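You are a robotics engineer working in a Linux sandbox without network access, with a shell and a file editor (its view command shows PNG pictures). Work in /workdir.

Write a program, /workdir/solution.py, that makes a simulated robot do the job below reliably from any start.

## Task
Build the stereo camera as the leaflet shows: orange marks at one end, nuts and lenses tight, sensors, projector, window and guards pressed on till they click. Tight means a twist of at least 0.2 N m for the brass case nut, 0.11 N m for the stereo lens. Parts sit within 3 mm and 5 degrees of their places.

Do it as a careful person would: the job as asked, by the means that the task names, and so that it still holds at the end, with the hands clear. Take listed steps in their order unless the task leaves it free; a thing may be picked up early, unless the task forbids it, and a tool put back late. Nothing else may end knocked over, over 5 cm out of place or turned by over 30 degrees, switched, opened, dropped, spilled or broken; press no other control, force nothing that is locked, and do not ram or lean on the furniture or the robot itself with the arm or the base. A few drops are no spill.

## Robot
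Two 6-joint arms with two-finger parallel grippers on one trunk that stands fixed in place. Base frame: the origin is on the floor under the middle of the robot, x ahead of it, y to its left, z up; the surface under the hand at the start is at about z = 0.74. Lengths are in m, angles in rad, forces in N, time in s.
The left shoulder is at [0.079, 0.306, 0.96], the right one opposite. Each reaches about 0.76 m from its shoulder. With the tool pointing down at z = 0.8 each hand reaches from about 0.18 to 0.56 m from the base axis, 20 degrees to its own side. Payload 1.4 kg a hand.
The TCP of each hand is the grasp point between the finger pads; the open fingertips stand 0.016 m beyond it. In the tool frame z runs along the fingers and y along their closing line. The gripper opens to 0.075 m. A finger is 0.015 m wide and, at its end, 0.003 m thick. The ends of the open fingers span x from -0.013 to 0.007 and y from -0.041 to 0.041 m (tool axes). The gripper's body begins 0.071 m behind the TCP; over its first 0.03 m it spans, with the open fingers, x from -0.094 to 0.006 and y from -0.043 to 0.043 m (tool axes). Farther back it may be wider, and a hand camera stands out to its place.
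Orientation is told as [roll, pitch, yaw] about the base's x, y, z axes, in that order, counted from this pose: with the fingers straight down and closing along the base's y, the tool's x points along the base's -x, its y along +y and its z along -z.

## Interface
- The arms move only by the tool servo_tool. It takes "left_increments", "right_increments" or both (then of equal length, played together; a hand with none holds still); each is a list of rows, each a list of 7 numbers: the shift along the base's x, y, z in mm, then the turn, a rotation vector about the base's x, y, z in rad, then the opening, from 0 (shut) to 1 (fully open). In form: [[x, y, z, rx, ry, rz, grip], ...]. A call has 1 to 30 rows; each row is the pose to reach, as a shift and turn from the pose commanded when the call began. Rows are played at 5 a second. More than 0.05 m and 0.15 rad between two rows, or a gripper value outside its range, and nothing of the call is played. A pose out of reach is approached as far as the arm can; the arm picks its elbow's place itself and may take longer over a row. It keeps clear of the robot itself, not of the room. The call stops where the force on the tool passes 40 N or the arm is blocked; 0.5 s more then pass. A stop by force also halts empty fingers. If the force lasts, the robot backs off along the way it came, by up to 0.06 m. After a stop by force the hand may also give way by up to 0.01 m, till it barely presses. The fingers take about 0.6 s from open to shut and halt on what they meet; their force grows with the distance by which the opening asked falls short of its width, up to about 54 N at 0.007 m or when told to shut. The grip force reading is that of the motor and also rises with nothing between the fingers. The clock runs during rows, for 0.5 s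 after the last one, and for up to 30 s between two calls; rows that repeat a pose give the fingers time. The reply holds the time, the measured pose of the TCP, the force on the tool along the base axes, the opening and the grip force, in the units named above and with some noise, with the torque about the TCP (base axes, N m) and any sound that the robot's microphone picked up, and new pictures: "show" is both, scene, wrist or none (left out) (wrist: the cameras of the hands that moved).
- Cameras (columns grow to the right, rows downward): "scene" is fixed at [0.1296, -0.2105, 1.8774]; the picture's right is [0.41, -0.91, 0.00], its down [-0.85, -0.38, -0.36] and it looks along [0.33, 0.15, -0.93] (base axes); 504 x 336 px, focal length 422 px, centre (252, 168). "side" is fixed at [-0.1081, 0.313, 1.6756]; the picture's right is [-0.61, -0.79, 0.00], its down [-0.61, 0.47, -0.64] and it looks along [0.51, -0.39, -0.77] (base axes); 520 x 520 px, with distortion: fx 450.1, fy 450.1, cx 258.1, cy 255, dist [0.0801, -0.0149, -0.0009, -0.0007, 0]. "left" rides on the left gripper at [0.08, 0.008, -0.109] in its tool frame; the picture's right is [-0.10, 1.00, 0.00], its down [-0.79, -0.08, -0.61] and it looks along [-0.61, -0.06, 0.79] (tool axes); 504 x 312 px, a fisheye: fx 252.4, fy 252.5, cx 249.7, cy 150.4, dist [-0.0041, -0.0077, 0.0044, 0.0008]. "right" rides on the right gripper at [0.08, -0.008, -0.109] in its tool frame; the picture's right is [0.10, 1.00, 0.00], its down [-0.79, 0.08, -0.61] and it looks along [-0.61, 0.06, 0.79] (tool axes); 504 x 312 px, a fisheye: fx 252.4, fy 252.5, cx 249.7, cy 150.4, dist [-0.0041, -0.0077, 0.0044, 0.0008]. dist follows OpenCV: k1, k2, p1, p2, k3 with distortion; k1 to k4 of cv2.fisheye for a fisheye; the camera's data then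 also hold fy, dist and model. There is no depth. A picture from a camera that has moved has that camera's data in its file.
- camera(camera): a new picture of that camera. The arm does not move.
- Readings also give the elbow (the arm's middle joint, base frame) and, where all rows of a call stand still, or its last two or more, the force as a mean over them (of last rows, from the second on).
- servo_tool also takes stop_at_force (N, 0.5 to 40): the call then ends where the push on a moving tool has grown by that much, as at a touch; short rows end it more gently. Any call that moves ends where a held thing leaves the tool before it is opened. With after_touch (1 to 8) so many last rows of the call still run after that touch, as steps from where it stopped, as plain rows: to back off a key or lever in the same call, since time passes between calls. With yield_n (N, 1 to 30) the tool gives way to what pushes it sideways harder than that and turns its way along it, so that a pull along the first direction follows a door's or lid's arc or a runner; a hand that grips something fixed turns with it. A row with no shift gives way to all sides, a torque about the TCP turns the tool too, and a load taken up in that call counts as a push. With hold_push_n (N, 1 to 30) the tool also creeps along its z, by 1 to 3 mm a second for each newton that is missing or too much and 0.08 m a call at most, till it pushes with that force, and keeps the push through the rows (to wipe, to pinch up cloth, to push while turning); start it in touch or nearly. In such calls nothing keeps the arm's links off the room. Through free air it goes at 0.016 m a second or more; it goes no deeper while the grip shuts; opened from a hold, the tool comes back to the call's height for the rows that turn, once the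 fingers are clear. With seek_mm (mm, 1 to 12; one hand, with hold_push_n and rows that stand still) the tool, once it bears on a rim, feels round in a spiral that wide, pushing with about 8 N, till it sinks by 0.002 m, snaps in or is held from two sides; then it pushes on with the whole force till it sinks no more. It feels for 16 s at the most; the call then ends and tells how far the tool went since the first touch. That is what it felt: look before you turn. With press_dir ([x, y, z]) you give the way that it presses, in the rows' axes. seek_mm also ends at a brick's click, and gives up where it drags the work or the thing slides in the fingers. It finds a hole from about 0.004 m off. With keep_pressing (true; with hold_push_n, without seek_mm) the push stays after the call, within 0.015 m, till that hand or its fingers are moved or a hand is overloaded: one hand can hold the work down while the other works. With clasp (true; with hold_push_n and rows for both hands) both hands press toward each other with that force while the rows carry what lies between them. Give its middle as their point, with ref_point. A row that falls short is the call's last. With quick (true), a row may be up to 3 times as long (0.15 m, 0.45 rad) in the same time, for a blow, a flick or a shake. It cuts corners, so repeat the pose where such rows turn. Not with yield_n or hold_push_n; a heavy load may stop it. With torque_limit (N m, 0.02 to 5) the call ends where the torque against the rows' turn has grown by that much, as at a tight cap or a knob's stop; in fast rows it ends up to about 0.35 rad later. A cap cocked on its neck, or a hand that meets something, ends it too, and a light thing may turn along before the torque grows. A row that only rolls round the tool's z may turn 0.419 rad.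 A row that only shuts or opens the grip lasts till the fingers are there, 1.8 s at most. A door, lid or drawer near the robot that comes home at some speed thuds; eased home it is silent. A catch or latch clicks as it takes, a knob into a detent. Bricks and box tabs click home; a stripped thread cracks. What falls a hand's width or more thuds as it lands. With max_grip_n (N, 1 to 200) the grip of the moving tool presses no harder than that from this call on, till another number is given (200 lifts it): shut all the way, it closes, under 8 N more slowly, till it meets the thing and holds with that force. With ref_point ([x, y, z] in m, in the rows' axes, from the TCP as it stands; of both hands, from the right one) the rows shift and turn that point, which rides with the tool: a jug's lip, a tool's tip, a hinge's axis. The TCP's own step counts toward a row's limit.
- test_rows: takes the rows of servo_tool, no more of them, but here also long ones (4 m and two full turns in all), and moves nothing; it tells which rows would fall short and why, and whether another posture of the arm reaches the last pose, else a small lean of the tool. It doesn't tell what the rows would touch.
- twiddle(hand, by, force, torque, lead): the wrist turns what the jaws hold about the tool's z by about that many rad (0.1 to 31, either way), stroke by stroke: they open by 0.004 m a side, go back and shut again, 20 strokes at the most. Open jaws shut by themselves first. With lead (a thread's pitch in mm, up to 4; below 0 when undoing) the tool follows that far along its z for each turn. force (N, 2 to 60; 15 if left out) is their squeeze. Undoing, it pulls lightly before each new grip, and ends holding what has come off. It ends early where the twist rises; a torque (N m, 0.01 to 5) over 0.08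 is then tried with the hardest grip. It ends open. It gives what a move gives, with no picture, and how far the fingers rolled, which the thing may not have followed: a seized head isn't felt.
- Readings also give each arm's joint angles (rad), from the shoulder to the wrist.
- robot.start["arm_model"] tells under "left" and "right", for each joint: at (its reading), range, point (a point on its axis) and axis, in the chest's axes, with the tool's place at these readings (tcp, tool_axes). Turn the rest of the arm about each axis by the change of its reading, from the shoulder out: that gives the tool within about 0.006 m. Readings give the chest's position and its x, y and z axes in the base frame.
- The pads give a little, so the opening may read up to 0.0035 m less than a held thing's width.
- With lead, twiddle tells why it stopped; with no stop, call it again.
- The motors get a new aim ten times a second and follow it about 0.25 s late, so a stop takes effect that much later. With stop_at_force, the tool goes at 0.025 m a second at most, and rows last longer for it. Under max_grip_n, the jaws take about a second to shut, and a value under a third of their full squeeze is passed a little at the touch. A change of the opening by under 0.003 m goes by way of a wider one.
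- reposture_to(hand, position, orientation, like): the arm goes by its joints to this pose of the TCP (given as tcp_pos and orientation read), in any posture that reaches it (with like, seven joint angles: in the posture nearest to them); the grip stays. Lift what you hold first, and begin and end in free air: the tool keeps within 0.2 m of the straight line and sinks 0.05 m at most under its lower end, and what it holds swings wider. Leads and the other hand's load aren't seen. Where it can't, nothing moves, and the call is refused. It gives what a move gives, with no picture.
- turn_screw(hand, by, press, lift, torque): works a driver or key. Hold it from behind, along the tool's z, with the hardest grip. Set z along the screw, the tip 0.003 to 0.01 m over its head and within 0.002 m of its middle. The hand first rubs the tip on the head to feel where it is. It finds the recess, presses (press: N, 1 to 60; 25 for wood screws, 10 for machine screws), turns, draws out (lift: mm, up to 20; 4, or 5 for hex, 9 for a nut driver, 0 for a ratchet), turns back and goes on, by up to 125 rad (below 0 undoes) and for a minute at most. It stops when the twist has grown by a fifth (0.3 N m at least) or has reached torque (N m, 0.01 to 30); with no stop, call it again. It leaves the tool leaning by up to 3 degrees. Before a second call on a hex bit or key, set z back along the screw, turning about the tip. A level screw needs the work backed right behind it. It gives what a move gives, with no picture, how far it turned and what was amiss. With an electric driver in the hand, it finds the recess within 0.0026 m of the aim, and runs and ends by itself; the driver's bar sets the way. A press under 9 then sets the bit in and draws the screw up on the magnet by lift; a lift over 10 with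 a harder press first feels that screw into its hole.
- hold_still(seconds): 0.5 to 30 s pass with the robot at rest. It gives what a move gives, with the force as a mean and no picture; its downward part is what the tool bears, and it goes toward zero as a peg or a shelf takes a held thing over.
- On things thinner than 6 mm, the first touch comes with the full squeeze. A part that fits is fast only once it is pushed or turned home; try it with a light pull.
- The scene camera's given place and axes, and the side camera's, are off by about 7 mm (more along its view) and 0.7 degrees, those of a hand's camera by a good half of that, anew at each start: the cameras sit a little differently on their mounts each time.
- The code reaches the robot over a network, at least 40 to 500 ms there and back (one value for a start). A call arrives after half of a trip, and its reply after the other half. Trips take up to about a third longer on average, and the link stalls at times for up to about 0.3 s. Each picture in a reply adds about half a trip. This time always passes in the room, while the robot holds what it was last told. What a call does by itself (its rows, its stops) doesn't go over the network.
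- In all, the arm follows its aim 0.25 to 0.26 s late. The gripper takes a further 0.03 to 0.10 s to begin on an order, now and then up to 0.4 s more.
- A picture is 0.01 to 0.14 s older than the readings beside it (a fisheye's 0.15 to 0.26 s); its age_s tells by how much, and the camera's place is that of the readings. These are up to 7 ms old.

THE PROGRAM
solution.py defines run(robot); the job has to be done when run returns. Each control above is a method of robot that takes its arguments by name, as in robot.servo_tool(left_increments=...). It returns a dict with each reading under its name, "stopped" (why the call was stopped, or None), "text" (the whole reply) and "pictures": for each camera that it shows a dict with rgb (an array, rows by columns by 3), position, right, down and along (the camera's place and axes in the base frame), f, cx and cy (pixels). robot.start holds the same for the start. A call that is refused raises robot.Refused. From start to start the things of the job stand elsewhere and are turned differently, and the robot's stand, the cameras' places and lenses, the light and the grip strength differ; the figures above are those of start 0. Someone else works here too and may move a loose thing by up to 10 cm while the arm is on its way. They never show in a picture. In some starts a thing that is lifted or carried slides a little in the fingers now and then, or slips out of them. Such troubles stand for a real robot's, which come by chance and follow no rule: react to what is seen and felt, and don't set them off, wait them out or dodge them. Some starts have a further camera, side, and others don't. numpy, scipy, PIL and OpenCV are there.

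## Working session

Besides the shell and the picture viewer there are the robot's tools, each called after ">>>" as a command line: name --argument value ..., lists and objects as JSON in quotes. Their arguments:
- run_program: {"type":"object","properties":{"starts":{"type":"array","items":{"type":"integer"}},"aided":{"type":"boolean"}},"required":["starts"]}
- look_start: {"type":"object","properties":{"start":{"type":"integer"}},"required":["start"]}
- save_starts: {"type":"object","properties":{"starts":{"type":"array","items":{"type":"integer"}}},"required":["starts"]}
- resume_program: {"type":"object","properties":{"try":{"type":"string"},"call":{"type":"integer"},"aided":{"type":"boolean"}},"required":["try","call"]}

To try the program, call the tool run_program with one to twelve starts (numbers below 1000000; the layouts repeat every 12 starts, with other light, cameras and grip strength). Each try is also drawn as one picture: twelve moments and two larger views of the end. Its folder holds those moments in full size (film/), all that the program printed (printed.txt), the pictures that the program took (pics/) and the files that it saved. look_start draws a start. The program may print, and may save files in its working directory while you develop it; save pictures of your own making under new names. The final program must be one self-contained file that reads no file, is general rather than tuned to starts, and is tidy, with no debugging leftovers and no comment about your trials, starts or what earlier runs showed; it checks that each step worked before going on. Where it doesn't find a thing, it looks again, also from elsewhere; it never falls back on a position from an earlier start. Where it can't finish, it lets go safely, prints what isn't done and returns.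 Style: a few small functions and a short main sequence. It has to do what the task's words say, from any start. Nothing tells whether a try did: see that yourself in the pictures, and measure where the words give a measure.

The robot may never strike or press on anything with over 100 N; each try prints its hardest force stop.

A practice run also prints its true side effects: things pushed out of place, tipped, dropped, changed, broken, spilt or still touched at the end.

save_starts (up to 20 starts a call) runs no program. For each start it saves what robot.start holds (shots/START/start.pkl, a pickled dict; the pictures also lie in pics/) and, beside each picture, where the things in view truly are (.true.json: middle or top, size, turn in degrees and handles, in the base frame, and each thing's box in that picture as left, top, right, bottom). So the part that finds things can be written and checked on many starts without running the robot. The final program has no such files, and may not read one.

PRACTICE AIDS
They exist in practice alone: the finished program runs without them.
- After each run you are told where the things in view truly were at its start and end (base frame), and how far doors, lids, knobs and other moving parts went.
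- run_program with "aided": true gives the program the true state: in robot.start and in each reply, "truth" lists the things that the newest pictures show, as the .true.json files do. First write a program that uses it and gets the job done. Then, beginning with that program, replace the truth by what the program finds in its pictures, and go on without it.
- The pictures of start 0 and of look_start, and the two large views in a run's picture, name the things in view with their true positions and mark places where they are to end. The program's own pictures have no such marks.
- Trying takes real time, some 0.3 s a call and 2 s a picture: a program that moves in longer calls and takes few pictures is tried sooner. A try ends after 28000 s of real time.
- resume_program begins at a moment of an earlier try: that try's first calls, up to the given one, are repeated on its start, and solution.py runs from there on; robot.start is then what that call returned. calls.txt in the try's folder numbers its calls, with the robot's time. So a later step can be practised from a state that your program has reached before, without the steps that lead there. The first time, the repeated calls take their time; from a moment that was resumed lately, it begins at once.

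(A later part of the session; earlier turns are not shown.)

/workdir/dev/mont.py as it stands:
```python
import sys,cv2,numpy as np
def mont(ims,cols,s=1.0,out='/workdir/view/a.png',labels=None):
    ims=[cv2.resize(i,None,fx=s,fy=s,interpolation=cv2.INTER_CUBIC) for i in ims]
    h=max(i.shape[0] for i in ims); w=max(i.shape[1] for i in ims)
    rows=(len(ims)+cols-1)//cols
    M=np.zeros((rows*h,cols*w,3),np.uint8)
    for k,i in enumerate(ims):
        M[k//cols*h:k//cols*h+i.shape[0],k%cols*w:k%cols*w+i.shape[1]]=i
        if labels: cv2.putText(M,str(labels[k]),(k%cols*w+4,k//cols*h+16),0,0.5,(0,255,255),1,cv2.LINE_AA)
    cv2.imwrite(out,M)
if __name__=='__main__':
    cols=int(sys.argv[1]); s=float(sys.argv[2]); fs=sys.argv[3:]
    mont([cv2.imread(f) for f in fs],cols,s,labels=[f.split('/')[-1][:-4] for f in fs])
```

```bash
cd /workdir; cat dev/src/c_vision.py dev/src/d_belief.py
```

```text
# ---------------------------------------------------------------- pictures

# Edge points of a model, their pixels and normals, the colour step across them, and whether that may be reversed.
Edges = collections.namedtuple("Edges", "points pixels normals contrast either_way")


class Picture:
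    """One picture with its lens, and a mask of where the hand's own fingers are in the way."""

    def __init__(self, data, camera):
        self.rgb, self.camera, self.lens = data["rgb"], camera, data.get("dist")
        self.fisheye = data.get("model") == "fisheye"
        self.focal, self.centre = np.array([data["f"], data.get("fy", data["f"])]), np.array([data["cx"], data["cy"]])
        self.light = cv2.GaussianBlur((self.rgb / np.float32(160)) ** 2, (0, 0), 0.6)
        self.hidden = np.zeros(self.rgb.shape[:2], np.uint8)

    def _spread(self, value):
        """The lens's radial distortion at an angle (fisheye) or a radius."""
        k, square = self.lens, value ** 2
        if k is None:
            return 1.0
        return 1 + square * (k[0] + square * (k[1] + square * (k[2] + square * k[3] if self.fisheye else k[4])))

    def project(self, points):
        """Pixels of points that are given in the camera's frame."""
        radius = np.hypot(points[..., :1], points[..., 1:2]) + 1e-12
        angle = np.arctan2(radius, points[..., 2:])
        value = angle if self.fisheye else np.tan(np.minimum(angle, 1.0))
        return points[..., :2] / radius * value * self._spread(value) * self.focal + self.centre

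    def rays(self, pixels):
        flat = (np.asarray(pixels, float) - self.centre) / self.focal
        value = radius = np.linalg.norm(flat, axis=-1, keepdims=True) + 1e-12
        for _ in range(5):
            value = radius / self._spread(value)
        angle = value if self.fisheye else np.arctan(value)
        return np.concatenate([flat / radius * np.sin(angle), np.cos(angle)], -1)

    def hide_fingers(self, opening):
        tool = inverse(self.camera.local)
        for outline in on_both_fingers(np.vstack([FINGER, FINGER_ROOT]), opening):
            ring = np.linspace(outline, np.roll(outline, 1, 0), 6).reshape(-1, 3)
            cv2.fillConvexPoly(self.hidden, cv2.convexHull(self.project(apply(tool, ring)).round().astype(np.int32)), 1)
        self.hidden[235:, 130:370] = 1
        self.hidden = cv2.dilate(self.hidden, np.ones((5, 5)))

    def shows(self, pixels):
        rows, columns = self.hidden.shape
        x, y = pixels.round().astype(int).T
        inside = (x > 3) & (x < columns - 4) & (y > 3) & (y < rows - 4)
        return inside & (self.hidden[y * inside, x * inside] == 0)

    def normals(self, T, points, directions):
        pixels = self.project(apply(T, points))
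        along = self.project(apply(T, points + directions * 1e-4)) - pixels
        return pixels, along[:, ::-1] * [-1, 1] / (np.linalg.norm(along, axis=1, keepdims=True) + 1e-12)

    def sensitivity(self, T, points):
        """The points' pixels, and how these move with a small motion of the thing at T."""
        pixels = self.project(apply(T, points))
        return pixels, np.stack([self.project(apply(T @ twist(e * 1e-5), points)) - pixels for e in np.eye(6)], -1) / 1e-5

    def find_edges(self, edges, reach):
        """Along each normal, the offset and strength of the nearest step of the expected colour."""
        steps = np.arange(-reach - 1, reach + 1.01, 0.5)
        places = (edges.pixels[:, None] + steps[:, None] * edges.normals[:, None]).astype(np.float32)
        profile = cv2.remap(self.light, places, None, cv2.INTER_CUBIC, borderMode=cv2.BORDER_REPLICATE)
        profile = 80 * (profile * edges.contrast[:, None] / np.sqrt(np.abs(profile.mean((1, 2), keepdims=True)) + 0.02)).sum(2)
        slope, steps = profile[:, 2:] - profile[:, :-2], steps[2:-2]
        slope[edges.either_way] = np.abs(slope[edges.either_way])
        before, here, after = slope[:, :-2], slope[:, 1:-1], slope[:, 2:]
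        merit = np.where((here >= before) & (here > after) & (here > 4), np.sqrt(np.abs(here)) * np.exp(-(steps / reach) ** 2), 0)
        best = np.arange(len(merit)), merit.argmax(1)
        fraction = (before - after)[best] / np.minimum((before - 2 * here + after)[best], -1e-6)
        return steps[best[1]] + np.clip(fraction / 4, -0.5, 0.5), here[best] * (merit[best] > 0)

    def search(self, edges, reach, turns):
        """The edges' pixels after the shift and turn that lay them best on the picture."""
        _, pixels, normals, contrast, either_way = edges
        smooth = cv2.GaussianBlur(self.rgb.astype(np.float32), (0, 0), 1.2)
        gradient = np.stack([cv2.Sobel(smooth, -1, 1, 0, scale=1 / 8), cv2.Sobel(smooth, -1, 0, 1, scale=1 / 8)], 2)
        gradient[self.hidden > 0] = 0
        some = np.linspace(0, len(pixels) - 1, min(len(pixels), 200)).astype(int)
        grid = np.arange(-reach, reach + 0.1, 2)
        shifts, middle = np.stack(np.meshgrid(grid, grid), -1).reshape(-1, 1, 2), pixels.mean(0)
        best_score, best = -1, pixels
        for turn in turns:
            R = rotation(UP * turn)[:2, :2]
            turned, across = (pixels - middle) @ R.T + middle, normals[some] @ R.T
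            x, y = np.moveaxis((turned[some] + shifts).round().astype(int).clip(0, np.array(smooth.shape[1::-1]) - 1), -1, 0)
            gx, gy = np.einsum("snkc,nc->ksn", gradient[y, x], contrast[some].astype(np.float32))
            edge = gx * across[:, 0] + gy * across[:, 1]
            edge = np.maximum(np.where(either_way[some], np.abs(edge), edge) - np.abs(gx * across[:, 1] - gy * across[:, 0]), 0)
            scores = (edge / (edge + 6)).mean(1)
            if scores.max() > best_score:
                best_score, best = scores.max(), turned + shifts[scores.argmax()]
        return best


def visible_edges(picture, model, T, others):
    """The model's edges that show with some contrast when it is at T in the camera's frame."""
    eye = inverse(T)[:3, 3]
    points, directions, owners = model.edges(eye)
    pixels, normals = picture.normals(T, points, directions)
    points, pixels, normals, owners = (a[picture.shows(pixels)] for a in (points, pixels, normals, owners))
    rays = picture.rays(pixels + np.array([-0.15, 0.15, -1.6, 1.6])[:, None, None] * normals).reshape(-1, 3) @ T[:3, :3]
    depth, shape, on_side, colour = model.cast(eye, rays)
    for other, relative in others:
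        other_depth, _, _, other_colour = other.cast(apply(relative, eye), rays @ relative[:3, :3].T)
        nearer = other_depth < depth
        depth[nearer], shape[nearer], on_side[nearer], colour[nearer] = other_depth[nearer], -1, False, other_colour[nearer]
    depth, shape, on_side, colour = (a.reshape(4, len(points), *a.shape[1:]) for a in (depth, shape, on_side, colour))
    step = colour[1] - colour[0]
    size = np.linalg.norm(step, axis=1)
    keep = ((size > 30) & (shape[:2] == owners).any(0)
            & (depth[:2].min(0) > np.linalg.norm(points - eye, axis=1) - 2 * MM)
            & (np.linalg.norm(colour[2:] - colour[:2], axis=2).max(0) < 0.35 * size))
    hue = step[keep] - 0.5 * step[keep].mean(1, keepdims=True)
    return Edges(points[keep], pixels[keep], normals[keep], hue / np.linalg.norm(hue, axis=1, keepdims=True), size[keep] < 100)


def finger_edges(picture, opening, T):
    """The same for the two dark fingers of the hand that carries the camera."""
    counts = [10, 10, 8, 8, 3, 4, 6, 8, 10]
    outline = np.vstack([np.linspace(a, b, n + 2)[1:-1] for a, b, n in zip(FINGER, FINGER[1:], counts)])
    directions = on_both_fingers(np.repeat(np.diff(FINGER, axis=0), counts, 0), 0) * [[[1]], [[-1]]]
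    points = on_both_fingers(outline, opening).reshape(-1, 3)
    pixels, normals = picture.normals(T, points, directions.reshape(-1, 3))
    return Edges(points, pixels, normals, np.full(points.shape, 3 ** -0.5), np.zeros(len(points), bool))


class Match:
    """Lays a thing's edges on a picture, starting from an expected pose in the camera with this covariance."""

    def __init__(self, picture, edges_at, expected, covariance):
        self.picture, self.edges_at, self.expected, self.prior = picture, edges_at, expected, np.linalg.inv(covariance)
        self.T, self.count, self.score = expected, 0, 0.0
        edges = edges_at(expected)
        points, pixels = edges[:2]
        self.in_view = len(points)
        if self.in_view < 12:
            return
        motion = picture.sensitivity(expected, points)[1]
        doubt, twisting = (np.sqrt(np.einsum("nki,ij,nkj->n", m, covariance, m).mean()) for m in (motion, motion - motion.mean(0)))
        if doubt > 2.5:
            turn = min(0.1, 1.5 * twisting / np.linalg.norm(pixels.std(0)))
            turns = np.linspace(-turn, turn, 1 + 2 * min(3, int(turn * pixels.std(0).max() / 1.5))) * (turn * pixels.std(0).max() > 1.5)
            self._shift_onto(points, picture.search(edges, min(2 * round(doubt + 1), 40), turns))
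        for reach in (4, 3, 2, 1.5, 1.5)[0 if doubt > 2.5 else 1:]:
            self._snap(reach)

    def _solve(self, motion, misses, weights):
        self.information, pull = (motion.T * weights) @ motion, (motion.T * weights) @ misses
        moved = untwist(inverse(self.expected) @ self.T)
        self.evidence = pull + self.information @ moved
        self.T = self.T @ twist(np.linalg.solve(self.information + self.prior, pull - self.prior @ moved))

    def _shift_onto(self, points, targets):
        for _ in range(2):
            pixels, motion = self.picture.sensitivity(self.T, points)
            self._solve(motion.reshape(-1, 6), (targets - pixels).ravel(), 2 / len(points))

    def _snap(self, reach):
        edges = self.edges_at(self.T)
        points, pixels, normals = edges[:3]
        if len(points) < 12:
            self.count, self.score = 0, 0.0
            return
        offsets, strength = self.picture.find_edges(edges, reach)
        targets = pixels + offsets[:, None] * normals
        for _ in range(3):
            pixels, motion = self.picture.sensitivity(self.T, points)
            misses = ((targets - pixels) * normals).sum(1)
            weights = 4 * strength / (strength + 10) / (1 + (misses / (0.3 * reach)) ** 2) ** (1 if reach > 2 else 2)
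            self._solve((motion * normals[:, :, None]).sum(1), misses, weights)
        self.pixels, self.agrees = pixels, (strength > 0) & (np.abs(misses) < 0.8)
        self.count, self.score = self.agrees.sum(), self.agrees.mean()


# ---------------------------------------------------------------- what is believed, and how surely

def spread(shift, turn, frame=np.eye(4)):
    """The covariance of a pose, from deviations in mm and mrad along and about the axes of a frame."""
    root = adjoint(frame) * np.r_[np.broadcast_to(shift, 3), np.broadcast_to(turn, 3)] * MM
    return root @ root.T


def on_table(shift, turn, T):
    """The same for a thing that can only slide and turn on the table."""
    return spread([shift, shift, 0.05], [0.2, 0.2, turn], pose(T[:3, :3].T, np.zeros(3)))


class Belief:
    """One Kalman filter over the arms' errors and the poses of the cameras and things."""

    def __init__(self):
        self.members, self.covariance = [], np.zeros((0, 0))

    def add(self, member, doubt):
        size = len(self.covariance)
        self.members.append(member)
        self.covariance = block_diag(self.covariance, doubt)
        return np.arange(size, len(self.covariance))

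    def loosen(self, span, doubt):
        self.covariance[np.ix_(span, span)] += doubt

    def rewrite(self, span, rows):
        """Makes these errors the given linear function of all errors."""
        self.covariance[span] = rows @ self.covariance
        self.covariance[:, span] = self.covariance @ rows.T

    def learn(self, rows, information, evidence):
        """Takes in a measurement of rows @ errors, given in information form."""
        linked = self.covariance @ rows.T
        gain = linked @ np.linalg.inv(np.eye(len(rows)) + information @ rows @ linked)
        self.covariance -= gain @ information @ linked.T
        self.covariance = (self.covariance + self.covariance.T) / 2
        for member in self.members:
            member.correct(gain[member.span] @ evidence)

    def rows(self, frame):
        """How the errors move a frame, as a small motion in the base frame."""
        rows = np.zeros((6, len(self.covariance)))
        while frame is not None:
            rows[:, frame.span] = frame.sensitivity()
            frame = frame.parent
        return rows

    def relative_rows(self, frame, seen_from):
        return adjoint(inverse(frame.pose)) @ (self.rows(frame) - self.rows(seen_from))


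class Thing:
    """A frame that stands on the table (no parent) or rides on a hand or on another thing."""

    def __init__(self, belief, kind, parent, local, doubt):
        self.belief, self.kind, self.model, self.parent, self.local = belief, kind, MODELS.get(kind), parent, local
        self.span = belief.add(self, doubt)

    @property
    def pose(self):
        return self.local if self.parent is None else self.parent.pose @ self.local

    @property
    def position(self):
        return self.pose[:3, 3]

    def sensitivity(self):
        return adjoint(self.pose)

    def correct(self, error):
        self.local = self.local @ twist(error)

    def loosen(self, doubt):
        self.belief.loosen(self.span, doubt)

    def put(self, parent, local, doubt):
        """Forgets where the thing was."""
        self.belief.rewrite(self.span, np.zeros((6, len(self.belief.covariance))))
        self.parent, self.local = parent, local
        self.loosen(doubt)

    def hand_to(self, parent):
        """From now on the thing rides on this parent, from where it is."""
        self.belief.rewrite(self.span, self.belief.relative_rows(self, parent))
        self.parent, self.local = parent, self.pose if parent is None else inverse(parent.pose) @ self.pose


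class Linkage:
    """Where an arm's tool truly is. Each joint has an offset, sag, backlash, give under load and a drifting rest,
    and the whole arm sits a little twisted on its shoulder."""

    parent = None
    USUAL_POSTURE = np.array([0, 1.2, 1.0, 0.7, 1.57, 0])
    DRIFT = spread(0.7, 2.5)

    def __init__(self, belief, hand, joints):
        self.belief, self.hand, self.joints = belief, hand, joints
        self.errors, self.last_way, self.strain = np.zeros((6, 6)), np.zeros(6), np.zeros(6)
        self.errors[3] = -0.06
        self.span = belief.add(self, block_diag(spread([20, 30, 30], 45), spread([2, 5, 5], 6), spread([2, 1, 1], 2),
                                                spread(40, 40), self.DRIFT, spread(10, 20)))
        self.correct(np.zeros(36))

    def _factors(self, joints, strain):
        return 1, joints - self.USUAL_POSTURE, self.last_way, strain, 1

    def _joint_error(self, joints, strain=0):
        return sum(error * factor for error, factor in zip(self.errors, self._factors(joints, strain)))

    def correct(self, error):
        self.errors = self.errors + error.reshape(6, 6)
        mount = upright(shoulder(self.hand))
        self.base = mount @ twist(self.errors[5]) @ inverse(mount)
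        tool, self.motions = forward(self.hand, self.joints + self._joint_error(self.joints, self.strain))
        self.pose = self.base @ tool

    def sensitivity(self):
        motions = adjoint(self.base) @ self.motions
        return np.hstack([motions * factor for factor in self._factors(self.joints, self.strain)]
                         + [adjoint(self.base @ upright(shoulder(self.hand)))])

    def read(self, joints, strain):
        change, self.joints, self.strain = joints - self.joints, joints, strain
        self.last_way = np.clip(self.last_way + change / 0.004, -1, 1)
        kept, span = math.exp(-np.linalg.norm(change) / 0.6), self.span[24:30]
        self.belief.rewrite(span, kept * np.eye(len(self.belief.covariance))[span])
        self.belief.loosen(span, self.DRIFT * (1 - kept ** 2))
        self.errors[4] *= kept
        self.correct(np.zeros(36))

    def joints_for(self, T):
        """The readings at which the tool truly has one or many poses."""
        joints = backward(self.hand, inverse(self.base) @ T)
        return joints - self._joint_error(joints)


def picture_bias(picture, T, size):
    """Covariance of the error that blur and an imperfect model leave in a pose that was fitted at T."""
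    eye = inverse(T)[:3, 3]
    pixel = np.linalg.norm(eye) / picture.focal[0]
    covariance = np.diag(np.repeat([0.2 * pixel, 0.3 * pixel / size], 3) ** 2)
    covariance[:3, :3] += np.outer(eye, eye) * (0.3 * pixel / size) ** 2
    return covariance


def match_thing(picture, thing, things, slack=0.0):
    """Looks for a thing where it is believed to be, give or take the slack."""
    belief, world = thing.belief, thing.pose
    T, rows = inverse(picture.camera.pose) @ world, belief.relative_rows(thing, picture.camera)
    others = [(other.model, inverse(other.pose) @ world) for other in things
              if other is not thing and overlap(picture.camera, thing, other)]
    covariance = 3 * rows @ belief.covariance @ rows.T + spread(0.3, 2) + slack
    return Match(picture, lambda at: visible_edges(picture, thing.model, at, others), T, covariance)


def overlap(camera, a, b):
    """Whether two things may cover each other in the camera's view."""
    views = [apply(t.pose, UP * t.model.height / 2) - camera.position for t in (a, b)]
    distances = np.linalg.norm(views, axis=1)
    widths = np.arcsin(np.minimum(1, np.array([a.model.radius, b.model.radius]) / distances))
    return math.acos(np.clip(views[0] @ views[1] / distances.prod(), -1, 1)) < widths.sum()


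def believe(match, thing, bias, slack=None):
    """Takes a match in. Where it is too far off for the belief, the thing is taken to have moved within the slack."""
    belief, rows = thing.belief, thing.belief.relative_rows(thing, match.picture.camera)
    damping = np.linalg.inv(np.eye(6) + match.information @ bias)
    information, evidence = damping @ match.information, damping @ match.evidence
    if slack is not None:
        expected = rows @ belief.covariance @ rows.T
        loose = expected + slack
        match.surprise = evidence @ np.linalg.solve(np.linalg.inv(loose + 1e-12 * np.eye(6)) + information, evidence) \
            - evidence @ np.linalg.solve(np.linalg.inv(expected + 1e-12 * np.eye(6)) + information, evidence)
        if match.surprise > 20:
            thing.loosen(slack)
    belief.learn(rows, information, evidence)
```

```bash
cd /workdir; cat dev/src/e_arm.py dev/src/e_find.py dev/src/f_plan.py dev/src/g_cell.py
```

```text
# ---------------------------------------------------------------- moving an arm

STIFFNESS = np.array([80, 80, 80, 10, 10, 10])  # of the joints, N m per rad
FRICTION = np.array([3, 8, 8, 8, 5, 5]) * MM  # how far each joint may rest off its command, rad
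WEIGHTS = {"shell": 2.5, "board": 0.5}
PAD = np.array([-2.5, 0, 10]) * MM  # where the pads bear, in the tool frame


def read_pose(reply, hand):
    R = Rotation.from_euler("xyz", reply[hand + "_orientation"]).as_matrix()
    return pose(R @ TOOL_DOWN, reply[hand + "_tcp_pos"])


def read_joints(reply, hand):
    fine = backward(hand, read_pose(reply, hand))
    coarse = np.delete(reply[hand + "_joint angles"], 2)
    return fine if np.abs(fine - coarse).max() < 0.01 else coarse


def camera_pose(data):
    U, _, V = np.linalg.svd(np.array([data["right"], data["down"], data["along"]], float).T)
    return pose(U @ V, data["position"])


def difference(A, B):
    """The shift and turn, in the base's axes, that lead from pose A to pose B."""
    return np.r_[B[:3, 3] - A[:3, 3], rotation_vector(B[:3, :3] @ A[:3, :3].T)]


def stepped(T, step):
    return pose(rotation(step[3:]) @ T[:3, :3], T[:3, 3] + step[:3])


def straight(A, B, shift=0.03, turn=0.12):
    """Poses from just after A to B, no farther apart than the given shift and turn."""
    step = difference(A, B)
    count = math.ceil(max(np.linalg.norm(step[:3]) / shift, np.linalg.norm(step[3:]) / turn, 1))
    return [stepped(A, step * k / count) for k in range(1, count + 1)]


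def downward(point, force):
    """A downward force at a point, as force and moment about the base's origin."""
    return np.r_[-force * UP, np.cross(point, -force * UP)]


def stance_of(hand, T):
    """A tool pose as x, y, z, yaw and tilt."""
    reach = bearing(hand, T[:3, 3])
    yaw = reach + wrapped(math.atan2(-T[0, 1], T[1, 1]) - reach)
    return np.r_[T[:3, 3], yaw, math.atan2(T[0, 2] * math.cos(yaw) + T[1, 2] * math.sin(yaw), -T[2, 2])]


def pose_of(stance):
    return tool_pose(stance[..., :3], stance[..., 3], stance[..., 4])


class Arm(Linkage):
    """An arm with its hand camera. Poses are true ones unless they are called commands."""

    def __init__(self, robot, belief, hand):
        super().__init__(belief, hand, read_joints(robot.start, hand))
        self.robot, self.opening, self.held, self.adrift = robot, FULL_OPENING, None, False
        self.command = read_pose(robot.start, hand)
        self.take(robot.start)
        mount = inverse(self.reading) @ camera_pose(robot.start["pictures"][hand])
        self.camera = Thing(belief, "camera", self, mount, spread([2.5, 2.5, 5], 5))
        self.fingers = Thing(belief, "fingers", self, np.eye(4), spread(0, 0))

    def take(self, reply):
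        hand, self.reply = self.hand, reply
        self.reading, self.width = read_pose(reply, hand), reply[hand + "_gripper_width"]
        joints = read_joints(reply, hand)
        self.lag = backward(hand, self.command) - joints
        self.read(joints, self.lag - np.clip(self.lag, -FRICTION, FRICTION))

    def command_for(self, T, push=0.0, torque=0.0):
        """The command that holds the tool and its load at T, pushing down and twisting about the vertical."""
        joints, load = self.joints_for(T), downward(apply(T, PAD), push) + np.r_[0, 0, 0, torque * UP]
        if self.held:
            load -= downward((T @ self.held.local)[:3, 3], WEIGHTS.get(self.held.kind, 0.25))
        return forward(self.hand, joints + load @ forward(self.hand, joints)[1] / STIFFNESS)[0]

    def play(self, commands, look=False, **options):
        """Plays commands, kept within the joints' ranges, and goes no further after a stop."""
        rows = [self.command]
        for command in commands:
            command = forward(self.hand, np.clip(backward(self.hand, command), JOINT_LOW, JOINT_HIGH))[0]
            rows += straight(rows[-1], command, 0.045, 0.42 if options.get("quick") else 0.14)
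        for first in range(1, len(rows), 30):
            steps = [difference(self.command, row) * [1000, 1000, 1000, 1, 1, 1] for row in rows[first:first + 30]]
            reply = self.robot.servo_tool(
                **{self.hand + "_increments": [[*step.tolist(), self.opening / FULL_OPENING] for step in steps]},
                show="wrist" if look and first + 30 >= len(rows) else "none", **options)
            self.cut_short = bool(reply["stopped"]) or "out of reach" in reply["text"]
            self.command = read_pose(reply, self.hand) if self.cut_short else rows[first:first + 30][-1]
            self.take(reply)
            if self.cut_short:
                self.adrift = True
                break

    def find_command(self):
        """After a stop the command is known only roughly. Shaken free of friction, the arm shows where it is."""
        joints = backward(self.hand, self.command)
        self.play([forward(self.hand, joints + size * FRICTION)[0] for size in np.repeat([2, -1.5, 1, -0.5, 0], 2)])
        self.command, self.adrift = self.command_for(self.pose), False

    def follow(self, poses, rest=0, push=0.0, **options):
        commands = [self.command_for(T, push) for T in poses]
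        self.play(commands + commands[-1:] * rest, **options)

    def glide(self, T, speed=0.1, rest=0, push=0.0, **options):
        goal = self.command_for(T, push)
        self.play(straight(self.command, goal, speed / 5) + [goal] * rest, **options)

    def nudge(self, step, speed=0.05, rest=1, **options):
        """Changes the command by a step, so that how far the soft joints lag behind it doesn't matter."""
        goal = stepped(self.command, step)
        self.play(straight(self.command, goal, speed / 5) + [goal] * rest, **options)

    def set_opening(self, opening, rest=1, **options):
        self.opening = float(np.clip(opening, 0, FULL_OPENING))
        self.play([self.command] * rest, **options)

    def picture(self):
        shots = self.reply.get("pictures") or {}
        data = shots[self.hand] if self.hand in shots else self.robot.camera(camera=self.hand)["pictures"][self.hand]
        picture = Picture(data, self.camera)
        picture.hide_fingers(self.width)
        return picture

    def calibrate_camera(self, picture):
        """Finds how the camera sits on its mount from where the open fingers show."""
        rows = self.belief.relative_rows(self.fingers, self.camera)
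        match = Match(picture, lambda T: finger_edges(picture, self.width, T), inverse(self.camera.local),
                      2 * rows @ self.belief.covariance @ rows.T)
        if match.score > 0.6:
            believe(match, self.fingers, spread(0.1, 1))
        return match.score > 0.6


# ---------------------------------------------------------------- finding things anew

WORK_AREA = np.array([[0.24, -0.6], [0.82, 0.6]])
LONG_KINDS = ("plate", "shell", "board")
Sighting = collections.namedtuple("Sighting", "quality kind pose")


def correlate(image, template):
    return cv2.matchTemplate(image.astype(np.float32), template.astype(np.float32), cv2.TM_CCORR)


def explained(seen, valid, drawn, least_shown):
    """For each place of a drawing on an image, which share of the image's difference from the table it explains."""
    weight = (drawn ** 2).sum(-1)
    around = cv2.dilate((weight > 0).astype(np.uint8), np.ones((7, 7)))
    shown = correlate(valid, weight)
    share = (2 * correlate(seen, drawn) - shown) / (correlate((seen ** 2).sum(-1), around) + 0.05 * weight.sum())
    return np.where(shown > least_shown * weight.sum(), share, -1)


class TableView:
    """A picture as its difference from the bare table, with the light evened out."""

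    def __init__(self, picture):
        self.picture, self.camera = picture, picture.camera.pose
        rows, columns = picture.hidden.shape
        self.rays = picture.rays(np.stack(np.meshgrid(np.arange(columns), np.arange(rows)), -1)) @ self.camera[:3, :3].T
        spots = self.spots(self.rays, 0)
        self.near = ((spots > WORK_AREA[0]) & (spots < WORK_AREA[1])).all(-1) & (self.rays[..., 2] < -0.45) & (picture.hidden == 0)
        rgb = cv2.GaussianBlur(picture.rgb.astype(np.float32), (0, 0), 0.6) + 1
        table = np.median(rgb[self.near], axis=0) if self.near.any() else np.array(TABLE_GREY)
        for tolerance, blur in ((0.3, 30), (0.2, 15), (0.12, 10)):
            alike = (np.abs(rgb / table - 1).max(-1, keepdims=True) < tolerance) * np.ones(3, np.float32)
            table = (cv2.GaussianBlur(rgb * alike, (0, 0), blur) + 0.01 * table) / (cv2.GaussianBlur(alike, (0, 0), blur) + 0.01)
        self.valid = picture.hidden == 0
        self.seen = (np.minimum(rgb / table, 1.35) - 1) * TABLE_GREY * self.valid[..., None]

    def spots(self, rays, height):
        """Where rays meet the level plane at this height over the table."""
        return self.camera[:2, 3] + rays[..., :2] * (TABLE_Z + height - self.camera[2, 3]) / np.minimum(rays[..., 2:], -1e-6)

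    def fit_small(self, kind, resting, pixel, reach):
        """The best place near a pixel for a small thing, which rests as given over the table's origin."""
        model = MODELS[kind]
        middle = apply(resting, UP * model.height / 2)
        T = shifted(resting, np.r_[self.spots(self.rays[pixel[::-1]], middle[2]) - middle[:2], TABLE_Z])
        outline = self.picture.project(apply(inverse(self.camera) @ T, model.outline))
        (x0, y0), (x1, y1) = np.maximum(outline.min(0) - 3, 0).astype(int), (outline.max(0) + 5).astype(int)
        rays = self.rays[y0:y1, x0:x1]
        drawn = model.cast(apply(inverse(T), self.camera[:3, 3]), rays.reshape(-1, 3) @ T[:3, :3])[3] - TABLE_GREY
        window = np.s_[max(y0 - reach, 0):y1 + reach, max(x0 - reach, 0):x1 + reach]
        shares = explained(self.seen[window], self.valid[window], drawn.reshape(rays.shape), 0.8)
        y, x = np.unravel_index(shares.argmax(), shares.shape) + np.array([window[0].start - y0, window[1].start - x0])
        moved = self.spots(self.picture.rays([pixel, np.add(pixel, [x, y])]) @ self.camera[:3, :3].T, middle[2])
        return Sighting(shares.max(), kind, shifted(T, np.r_[moved[1] - moved[0], 0]))

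    def small_sightings(self, restings, step=20):
        odd = cv2.blur((np.abs(self.seen).max(-1) > 40) * self.near * 1.0, (step + 1, step + 1))[step // 2::step, step // 2::step]
        pixels = [(x * step + step // 2, y * step + step // 2) for y, x in np.argwhere(odd > 0.02)]
        return [self.fit_small(kind, resting, pixel, step // 2 + 2) for kind, resting in restings for pixel in pixels]

    def long_sighting(self, kind, step=0.003):
        """The best place and turn for a long thing, sought in the picture as seen from straight above."""
        model = MODELS[kind]
        grid = np.stack(np.meshgrid(*map(np.arange, WORK_AREA[0] - 0.1, WORK_AREA[1] + 0.1, [step] * 2), indexing="ij"), -1)
        points = np.dstack([grid, np.full(grid.shape[:2], TABLE_Z + model.heights[model.half[:, 0] > 0.1, 1].max())])
        pixels = self.picture.project(apply(inverse(self.camera), points)).astype(np.float32)
        valid = cv2.remap(self.near.astype(np.float32), pixels, None, cv2.INTER_NEAREST)
        seen = cv2.remap(self.seen.astype(np.float32), pixels, None, cv2.INTER_LINEAR) * valid[..., None]
        half = int(model.radius / step) + 3
        rays = np.stack(np.meshgrid(*[np.arange(-half, half + 1) * step] * 2, [-5], indexing="ij"), -1).reshape(-1, 3)
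        drawn = (model.cast(5 * UP, rays)[3] - TABLE_GREY).reshape(2 * half + 1, -1, 3)
        sightings = []
        for yaw in range(0, 360, 5):
            turned = cv2.warpAffine(drawn, cv2.getRotationMatrix2D((half, half), yaw, 1), drawn.shape[:2])
            shares = explained(seen, valid, turned, 0.7)
            place = grid[half:, half:][np.unravel_index(shares.argmax(), shares.shape)]
            sightings.append(Sighting(shares.max(), kind, upright([*place, TABLE_Z], math.radians(yaw))))
        return max(sightings, key=lambda sighting: sighting.quality)


# ---------------------------------------------------------------- choosing grips

TILTS = np.radians([8, 15, 22, 29, 36, 43])
ANY_WAY, FOUR_WAYS = np.radians(np.arange(0, 360, 10)), np.radians([0, 90, 180, 270])
LENGTHWISE, CROSSWISE = np.radians([90, 270]), np.radians([0, 180])


class Grip:
    """Where a thing is held: at x along it, by this width, with the fingertips so high over its foot (all in mm)."""

    def __init__(self, x, width, tips, yaws, penalty=0.0):
        self.x, self.width, self.tips, self.yaws, self.penalty = x * MM, width * MM, tips * MM, yaws, penalty

    def tool(self, yaw, tilt):
        """Tool poses in the thing's frame."""
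        T = tool_pose([self.x, 0, self.tips], yaw, tilt)
        rise = (FINGER[4, 0] - PAD[0]) * np.sin(tilt) + (FINGER[4, 2] - PAD[2]) * np.cos(tilt)
        return shifted(T, np.multiply.outer(rise, UP) - T[..., :3, :3] @ PAD)


GRIPS = {
    "board": [Grip(e * SINK_X, width, 5, yaws) for e in ENDS for width, yaws in ((15.6, LENGTHWISE), (28, CROSSWISE))],
    "shell": [Grip(x, 56, 9, CROSSWISE, abs(x) / 200) for x in (-30, 0, 30)],
    "sensor": [Grip(0, 28, 3.5, FOUR_WAYS)],
    "projector": [Grip(0, 29, 4.5, ANY_WAY)],
    "spacer": [Grip(0, 14, 6, ANY_WAY)],
    "nut": [Grip(0, 24, 3.5, ANY_WAY)],
    "window": [Grip(0, 28, 7, ANY_WAY)],
    "lens": [Grip(0, 29.6, 15, ANY_WAY)],
    "guard": [Grip(0, 42, 22, ANY_WAY)],
}
ONE_WAY_ROUND = ("board", "shell")
TRUNK = Model(box(0, 0, 135, 420, 90, 260, BLACK), box(0, 0, 110, 110, -700, 700, BLACK))


def hand_points(opening):
    """Points over the surface of the fingers, the gripper's body and the camera, in the tool frame."""
    depths = np.array([16, 10, 4, -4, -14, -28, -45, -60]) * MM
    thickness = np.interp(-depths, np.array([-16, -5.4, 10.7, 32.8, 58]) * MM, np.array([2.6, 4.7, 7.5, 16.5, 29]) * MM)
    finger = [[x, y, z] for z, thick in zip(depths, thickness) for x in np.linspace(z - 20 * MM, 6.7 * MM, 4)
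              for y in (0, thick)]
    body = list(itertools.product([-0.094, -0.044, 0.01], [-0.045, 0, 0.045], [-0.071, -0.11, -0.15]))
    camera = list(itertools.product([0.05, 0.08, 0.104], [-0.028, 0, 0.028], [-0.085, -0.11, -0.135]))
    return np.vstack([*on_both_fingers(np.array(finger), opening), body, camera])


def clearance(points, T, things):
    """For one or many poses, how near the points that ride on them come to the things and to the robot's trunk."""
    world = points @ np.swapaxes(T[..., :3, :3], -1, -2) + T[..., None, :3, 3]
    room = np.full(world.shape[:-1], 0.05)
    for model, place in [(TRUNK, upright(UP * TABLE_Z))] + [(thing.model, thing.pose) for thing in things]:
        local = (world - place[:3, 3]) @ place[:3, :3]
        near = (np.abs(local[..., :2]) < model.extent + 0.02).all(-1) & (local[..., 2] < model.height + 0.02)
        room[near] = np.minimum(room[near], model.distance(local[near]))
    return room.min(-1)


def ease(arm, T, bend=0.5):
    """How well the arm reaches poses: 1 or more at ease, below 0 not at all."""
    joints = arm.joints_for(T)
    spare = np.minimum(joints - JOINT_LOW, JOINT_HIGH - joints).min(-1) - 0.005
    return np.minimum(spare / 0.15, (joints[..., 2] - bend) / 0.5)


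def merit(arm, T, opening, lift, things):
    """How good poses are to pick or place at, and to come down to from this far above."""
    value = np.minimum(np.minimum(ease(arm, T), 2 * ease(arm, shifted(T, UP * lift), 0.4)), 1)
    good = value > 0
    if good.any():
        room = clearance(hand_points(opening), T[good], things)
        value[good] = np.minimum(value[good], np.minimum(room / (3 * MM), 0.8 + room / 0.075))
    joints = arm.joints_for(T)
    return value - 0.1 * (joints[..., 4] - math.pi / 2) ** 2 - 0.03 * joints[..., 5] ** 2


class Carry:
    """One way to take a thing somewhere: the arm, the grip, and the tool's pose on the thing at both ends."""

    def __init__(self, merit, arm, grip, taking, leaving, target):
        self.merit, self.arm, self.grip, self.taking, self.leaving, self.target = merit, arm, grip, taking, leaving, target


def best_carry(arms, kind, source, target, things, lifts=(0.05, 0.05)):
    carries = []
    for arm, grip in itertools.product(arms, GRIPS[kind]):
        tools = grip.tool(*np.meshgrid(grip.yaws, TILTS, indexing="ij"))
        taking = merit(arm, source @ tools, grip.width + 10 * MM, lifts[0], things)
        leaving = merit(arm, target @ tools, grip.width + 3 * MM, lifts[1], things)
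        value = np.minimum(taking[:, None], leaving) + 0.2 * (taking[:, None] + leaving) - 0.4 * (TILTS - 0.35) ** 2
        if kind in ONE_WAY_ROUND:
            value[~np.eye(len(grip.yaws), dtype=bool)] = -9
        i, j, k = np.unravel_index(value.argmax(), value.shape)
        carries.append(Carry(value.max() / 1.4 - grip.penalty, arm, grip, tools[i, k], tools[j, k], target))
    return max(carries, key=lambda carry: carry.merit)


# ---------------------------------------------------------------- the two arms at the table

NUDGED, SLID = spread([3, 3, 0], [0, 0, 30]), spread(3, 60)


def outline_points(model):
    """Points round a thing's top and bottom rims, in its own frame."""
    return np.vstack([np.c_[rim[::4], np.full(len(rim[::4]), z)]
                      for (rim, _), heights in zip(model.rims, model.heights) for z in heights])


def paced(stances, speed):
    """Tool poses along a line of stances, a row apart, gently started and stopped."""
    stances = np.array(stances)
    steps = np.diff(stances, axis=0)
    rows = np.maximum(np.linalg.norm(steps[:, :3], axis=1) * 5 / speed, np.linalg.norm(steps[:, 3:], axis=1) / 0.1)
    marks = np.r_[0, np.cumsum(rows + 1e-6)]
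    pace = np.minimum(1, 0.35 * np.minimum(*(np.arange(1, math.ceil(marks[-1]) + 3)[::way] for way in (1, -1))))
    times = np.cumsum(pace) / pace.sum() * marks[-1]
    return pose_of(np.stack([np.interp(times, marks, column) for column in stances.T], -1))


def raised(arm, stance, level):
    """The stance at this height or its own, drawn in toward the shoulder as far as that takes."""
    stance = np.r_[stance[:2], max(stance[2], level), stance[3:]]
    inward = np.r_[shoulder(arm.hand)[:2] - stance[:2], 0, 0, 0]
    tries = stance + np.outer(np.arange(0, 0.3, 0.01), inward)
    tries = np.vstack([tries[:1] + np.outer(np.arange(0, 0.5, 0.05), np.eye(5)[4]), tries])
    return tries[np.argmax(ease(arm, pose_of(tries), 0.4) > 0)]


class Cell:
    """The arms, the things on the table and what is believed about them."""

    def __init__(self, robot):
        self.robot, self.belief, self.things = robot, Belief(), []
        self.arms = [Arm(robot, self.belief, hand) for hand in SIDE]

    def add(self, kind, place, deviations):
        thing = Thing(self.belief, kind, None, place, deviations)
        self.things = sorted(self.things + [thing], key=lambda t: -t.model.radius)
        return thing

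    def others(self, *left_out):
        return [thing for thing in self.things if thing not in left_out]

    def look(self, arm):
        """Updates the belief from the hand camera. Returns for each thing in view whether it was found."""
        picture, found = arm.picture(), {}
        for thing in self.things:
            if np.linalg.norm(thing.position - arm.camera.position) < 0.25 + thing.model.radius:
                slack = SLID if thing.parent in self.arms else NUDGED if thing.parent is None and thing.kind != "plate" else None
                match = match_thing(picture, thing, self.things, 0 if slack is None else slack)
                if match.in_view >= 20:
                    found[thing] = match.score > 0.55 and match.count >= 18
                    if found[thing]:
                        believe(match, thing, picture_bias(picture, match.T, thing.model.extent[0] * (0.7 if thing.parent is arm and thing.kind not in ONE_WAY_ROUND else 2)), slack)
        return found

    def travel(self, arm, goal, speed=0.18, **options):
        """Takes the hand to a pose by the lowest way that is clear."""
        if arm.adrift:
            arm.find_command()
        start, end = stance_of(arm.hand, arm.pose), stance_of(arm.hand, goal)
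        points = hand_points(arm.opening)
        if arm.held:
            points = np.vstack([points, apply(arm.held.local, outline_points(arm.held.model))])
        obstacles, routes = self.others(arm.held), []
        needed = min(0.015, 0.8 * clearance(points, pose_of(np.array([start, end])), obstacles).min())
        for level in np.arange(0.76, 1.0, 0.015):
            stances = [start, raised(arm, start, level), raised(arm, end, level), end]
            poses = paced(stances, 0.04)
            routes.append((min(clearance(points, poses, obstacles).min() - needed, ease(arm, poses, 0.35).min(), 0), stances))
            if routes[-1][0] == 0:
                break
        poses = paced(max(routes, key=lambda route: route[0])[1], speed)
        return arm.follow([*poses[:-1], goal], **options)

    def park(self, arm):
        side = SIDE[arm.hand]
        self.travel(arm, tool_pose([0.26, 0.42 * side, 0.92], 0.5 * side, 0.1))
```

```bash
cd /workdir; cat dev/dbg.py dev/core.py dev/e0.py dev/e8.py dev/sub.py
```

```text
# ======== development only
import pickle, time
np.set_printoptions(precision=1, suppress=True, linewidth=200)
class Rec:
    def __init__(s, robot):
        s.r = robot; s.log = [('start', {}, robot.start, {})]; s.start = robot.start; s.Refused = robot.Refused; s.cell = None; s.truth = robot.start.get('truth')
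    def __getattr__(s, n):
        f = getattr(s.r, n)
        def g(**k):
            t0 = time.time(); o = f(**k); s.log.append((n, k, {**o, 'pictures': {c: {a: b for a, b in p.items() if a != 'rgb'} for c, p in (o.get('pictures') or {}).items()}}, dict(wall=(t0, time.time()), cpu=time.process_time())))
            if o.get('pictures') and 'truth' in o: s.truth = o['truth']
            keys = ('clock', 'left', 'right', 'chest', 'stops so far')
            extra = [l for l in o.get('text', '').split('\n') if l.strip() and (not l.startswith(keys) or 'reach' in l)]
            if o.get('stopped') or extra: print('   #', len(s.log) - 1, o.get('stopped'), ' | '.join(extra)[:300])
            return o
        return g
    def note(s, **k): s.log[-1][3].update(k)
    def save(s):
        for n, k, o, notes in s.log:
            for p in (o.get('pictures') or {}).values(): p.pop('rgb', None)
        pickle.dump(s.log, open('log.pkl', 'wb'))
def truthT(t): return upright([*t['centre'][:2], t['foot_top_z'][0]], math.radians(t['yaw']))
def truth_of(rec, thing):
    c = [t for t in rec.truth or [] if t['name'].split()[-1] == thing.kind]
    if not c: return None
    t = min(c, key=lambda t: np.linalg.norm(np.array(t['centre']) - thing.position))
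    return t if np.linalg.norm(np.array(t['centre']) - thing.position) < .08 else None
def tr(rec, thing):
    t = truth_of(rec, thing); p = rec.cell.plate_true
    if t is None: return 'T?'
    l = apply(inverse(p), np.array([*t['centre'][:2], t['foot_top_z'][0]])) * 1000
    return f"T[{l[0]:.0f} {l[1]:.0f} {l[2]:.0f} y{t['yaw'] + 90:.0f} t{t['tilt']}]"
def bel(cell, thing):
    l = inverse(cell.plate.pose) @ thing.pose
    return f"B[{l[0,3]*1000:.1f} {l[1,3]*1000:.1f} {l[2,3]*1000:.1f} y{math.degrees(yaw_of(l)):.1f} t{math.degrees(lean_of(l)):.1f}]"
def state(arm):
    o = arm.reply; h = arm.hand; d = difference(arm.reading, arm.command) * 1000
    arm.robot.note(hand=h, command=arm.command.copy(), pose=arm.pose.copy())
    return f"#{len(arm.robot.log)-1} lag{d.round(1)} F{np.array(o[h+'_wrist_force'])} Mz{o[h+'_wrist_torque'][2]:.2f} w{o[h+'_gripper_width']*1000:.1f} g{o[h+'_grasp_force']:.0f}"
_believe = believe; MATCHES = []
def believe(match, thing, bias, slack=None):
    _believe(match, thing, bias, slack)
    if getattr(match, 'surprise', 0) > 20: print('   surprise', thing.kind, round(match.surprise), (untwist(inverse(match.expected) @ match.T) * 1000).round(1))
_match_thing = match_thing
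def match_thing(picture, thing, things, slack=0.0):
    m = _match_thing(picture, thing, things, slack); rec = REC[0]
    if m.in_view >= 12:
        rec.log[-1][3].setdefault('matches', []).append(dict(kind=thing.kind, hand=getattr(picture.camera.parent, 'hand', 'scene'), T=m.T, expected=m.expected, score=m.score, count=m.count, pixels=getattr(m, 'pixels', None), agrees=getattr(m, 'agrees', None), held=thing.parent is picture.camera.parent, mount=picture.camera.local, others=[(o.kind, inverse(o.pose) @ thing.pose) for o in things if o is not thing and overlap(picture.camera, thing, o)]))
    return m
REC = [None]
def aided_cell(rec):
    cell = rec.cell = Cell(rec)
    for t in rec.start['truth']:
        k = t['name'].split()[-1]
        if k in MODELS:
            T = truthT(t); T[2, 3] = TABLE_Z
            th = cell.add(k, T, spread([2, 2, .05], [.2, .2, 15]) if k != 'plate' else spread([.3, .3, .01], [.01, .01, .3]))
            if k == 'plate': cell.plate, cell.plate_true = th, T
    print([t.kind for t in cell.things])
    return cell
def run(robot):
    rec = REC[0] = Rec(robot)
    try: experiment(rec)
    finally: rec.save()
def resumed_cell(rec):
    truth = {}; rec.start = dict(rec.start); rec.start['pictures'] = dict(rec.start.get('pictures') or {})
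    for cam in ('scene', 'left', 'right'):
        o = rec.camera(camera=cam); rec.start['pictures'][cam] = o['pictures'][cam]
        for t in o['truth']: truth[t['name'], round(t['centre'][0], 2), round(t['centre'][1], 2)] = t
    cell = rec.cell = Cell(rec)
    for t in sorted(truth.values(), key=lambda t: 'plate' not in t['name']):
        k = t['name'].split()[-1]
        if k in MODELS:
            T = truthT(t); on = T[2, 3] > TABLE_Z + .01
            if not on: T[2, 3] = TABLE_Z
            th = cell.add(k, T, spread([2, 2, .05], [.2, .2, 15]) if k != 'plate' else spread([.3, .3, .01], [.01, .01, .3]))
            if k == 'plate': cell.plate, cell.plate_true = th, T
            if on: th.put(cell.plate, inverse(cell.plate.pose) @ T, spread(.5, 5))
    for a in cell.arms: a.opening = a.width; a.adrift = True; a.set_opening(FULL_OPENING, 4)
    print([(t.kind, t.parent is not None) for t in cell.things])
    return cell
import glob
for _f in sorted(glob.glob('/workdir/dev/src/[a-y]_*.py')): exec(compile(open(_f).read(),_f,'exec'))
import pickle,sys
sys.path.insert(0,'/workdir/dev')
from mont import mont
np.set_printoptions(precision=2,suppress=True,linewidth=200)
def draw(pic,ms,s=2):
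    im=cv2.resize(pic.rgb[...,::-1].copy(),None,fx=s,fy=s,interpolation=cv2.INTER_CUBIC)
    for m in ms:
        if not hasattr(m,'pixels'): continue
        for u,g in zip(m.pixels,m.agrees): cv2.circle(im,tuple(((u+.5)*s*16-8).round().astype(int)),12,(0,255,0) if g else (0,0,255),-1,cv2.LINE_AA,4)
    c,_=cv2.findContours(cv2.resize(pic.hidden,None,fx=s,fy=s),cv2.RETR_LIST,cv2.CHAIN_APPROX_NONE);cv2.drawContours(im,c,-1,(255,128,0),1)
    return im
def Tof(o,h): return pose(Rotation.from_euler('xyz',o[h+'_orientation']).as_matrix()@TOOL_DOWN,o[h+'_tcp_pos'])
def camT(p):
    U,_,V=np.linalg.svd(np.array([p['right'],p['down'],p['along']],float).T);return pose(U@V,p['position'])
def truthT(t): return upright([*t['centre'][:2],t['foot_top_z'][0]],math.radians(t['yaw']))
class LazyPic(dict):
    def __missing__(s,k):
        if k=='rgb': return cv2.imread(s['file'])[...,::-1].copy()
        raise KeyError(k)
def load(run):
    run=glob.glob(f'/workdir/runs/{run}*')[0]; L=pickle.load(open(run+'/log.pkl','rb'))
    for cam in ('left','right','scene','side'):
        fs=sorted(glob.glob(f'{run}/pics/*_{cam}.png'),key=lambda f:int(f.split('/')[-1].split('_')[0]))
        es=[e[2]['pictures'] for e in L if cam in (e[2].get('pictures') or {})]
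        if len(fs)!=len(es): print('count differs',cam,len(fs),len(es))
        for p,f in zip(es[::-1],fs[::-1]): p[cam]=LazyPic(p[cam],file=f)
    return L
def start_up(cell):
    for arm in cell.arms:
        print('cal', arm.calibrate_camera(arm.picture()))
    for arm in sorted(cell.arms, key=lambda a: -SIDE[a.hand] * a.pose[1, 3]): cell.park(arm)
    for arm in cell.arms:
        s = SIDE[arm.hand]; p = cell.plate.position
        for d, yaw, tilt in (([-.12, .1 * s, .17], -.45 * s, .2), ([-.03, .03 * s, .12], -.4 * s, .45)):
            cell.travel(arm, tool_pose(p + d, yaw, tilt), rest=3, look=True); f = cell.look(arm); print(arm.hand, {t.kind: v for t, v in f.items()})
        cell.park(arm)
def pick(cell, thing, c):
    arm = c.arm; rec = cell.robot
    arm.opening = min(FULL_OPENING, c.grip.width + 16 * MM)
    goal = lambda up: shifted(thing.pose @ c.taking, UP * up)
    cell.travel(arm, goal(thing.model.height - c.grip.tips + .03), rest=3, look=True); f = cell.look(arm); a = f.get(thing)
    arm.glide(goal(thing.model.height - c.grip.tips + .008), rest=3, look=True); f = cell.look(arm); b = f.get(thing)
    arm.nudge(difference(arm.pose, goal(.005))); arm.nudge(difference(arm.pose, goal(0)), rest=3, look=True); f = cell.look(arm); print(' at', a, b, f.get(thing), (difference(arm.pose, goal(0)) * 1000))
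    arm.set_opening(0, 3); thing.hand_to(arm); arm.held = thing; thing.loosen(spread([.7, .7, .3], 10))
    arm.glide(shifted(arm.pose, UP * .045), rest=3, look=True); f = cell.look(arm)
    print(' lifted', f.get(thing), 'in hand', untwist(c.taking @ thing.local) * 1000, bel(cell, thing), tr(rec, thing), state(arm))
def tool_goal(cell, thing, c, seat, up):
    base = inverse(thing.local); spin = 0
    if thing.kind not in ONE_WAY_ROUND:
        spin = math.atan2(-c.leaving[0, 1], c.leaving[1, 1]) - math.atan2(-base[0, 1], base[1, 1])
        if thing.kind == 'sensor': spin = round(spin / (math.pi / 2)) * math.pi / 2
    return seat() @ upright(UP * up, spin) @ base
def align(cell, thing, c, seat, up):
    arm = c.arm; rec = cell.robot; goal = lambda u: tool_goal(cell, thing, c, seat, u)
    cell.travel(arm, goal(up + .012), rest=3, look=True); f = cell.look(arm); print(' over', f.get(thing), bel(cell, thing), tr(rec, thing), state(arm))
    for u in (up + .006, up + .003):
        arm.nudge(goal(u), rest=3, look=True); f = cell.look(arm); print(' align', f.get(thing), bel(cell, thing), tr(rec, thing), state(arm))
    return goal
def push(cell, thing, arm, steps, size=.002, limit=.012):
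    for k in range(steps):
        arm.play([shifted(arm.command, -UP * size)] * 3, look=True); print(' push', bel(cell, thing), end=''); f = cell.look(arm); print('->', f.get(thing), bel(cell, thing), tr(cell.robot, thing), state(arm))
        if arm.cut_short or (arm.reading[2, 3] - arm.command[2, 3]) > limit: break
def release(cell, thing, c, parent):
    arm = c.arm
    arm.play([arm.reading] * 2); print(' relaxed', state(arm))
    arm.set_opening(c.grip.width + 4 * MM, 2); thing.hand_to(parent); arm.held = None; thing.loosen(spread(1, 15))
    arm.glide(shifted(arm.pose, UP * .045), rest=3, look=True); f = cell.look(arm); print(' left', f.get(thing), bel(cell, thing), tr(cell.robot, thing))
def choose(cell, kind, seat):
    cs = [(best_carry(cell.arms, kind, t.pose, seat(), cell.others(t)), t) for t in cell.things if t.kind == kind and t.parent is None]
    c, t = max(cs, key=lambda a: a[0].merit); print('==', kind, c.arm.hand, round(c.merit, 2), c.grip.x, np.degrees(stance_of(c.arm.hand, seat() @ c.leaving)[3:]))
    for arm in cell.arms:
        if arm is not c.arm and abs(arm.pose[1, 3]) < .39: cell.park(arm)
    return c, t
def experiment(rec):
    cell = rec.cell = Cell(rec)
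    for arm in cell.arms: print('cal', arm.calibrate_camera(arm.picture()))
    for arm in sorted(cell.arms, key=lambda a: -SIDE[a.hand] * a.pose[1, 3]): cell.park(arm)
    for arm in cell.arms:
        s = SIDE[arm.hand]
        for x, y, z, yaw, tilt in ((.35, .38, .94, 0, -.05), (.45, .38, .94, 0, .35), (.45, .17, .94, -.2, .35), (.35, .17, .94, -.2, -.05), (.35, -.02, .94, -.4, -.05), (.44, 0, .94, -.4, .35)):
            T = tool_pose([x, y * s, z], yaw * s, tilt); cell.travel(arm, T, rest=3, look=True)
        cell.park(arm)
def sub(f,pairs):
    f=f if '/' in f else '/workdir/dev/src/'+f
    s=open(f).read()
    for a,b in pairs:
        assert s.count(a)>=1,(f,a)
        s=s.replace(a,b)
    open(f,'w').write(s)
```

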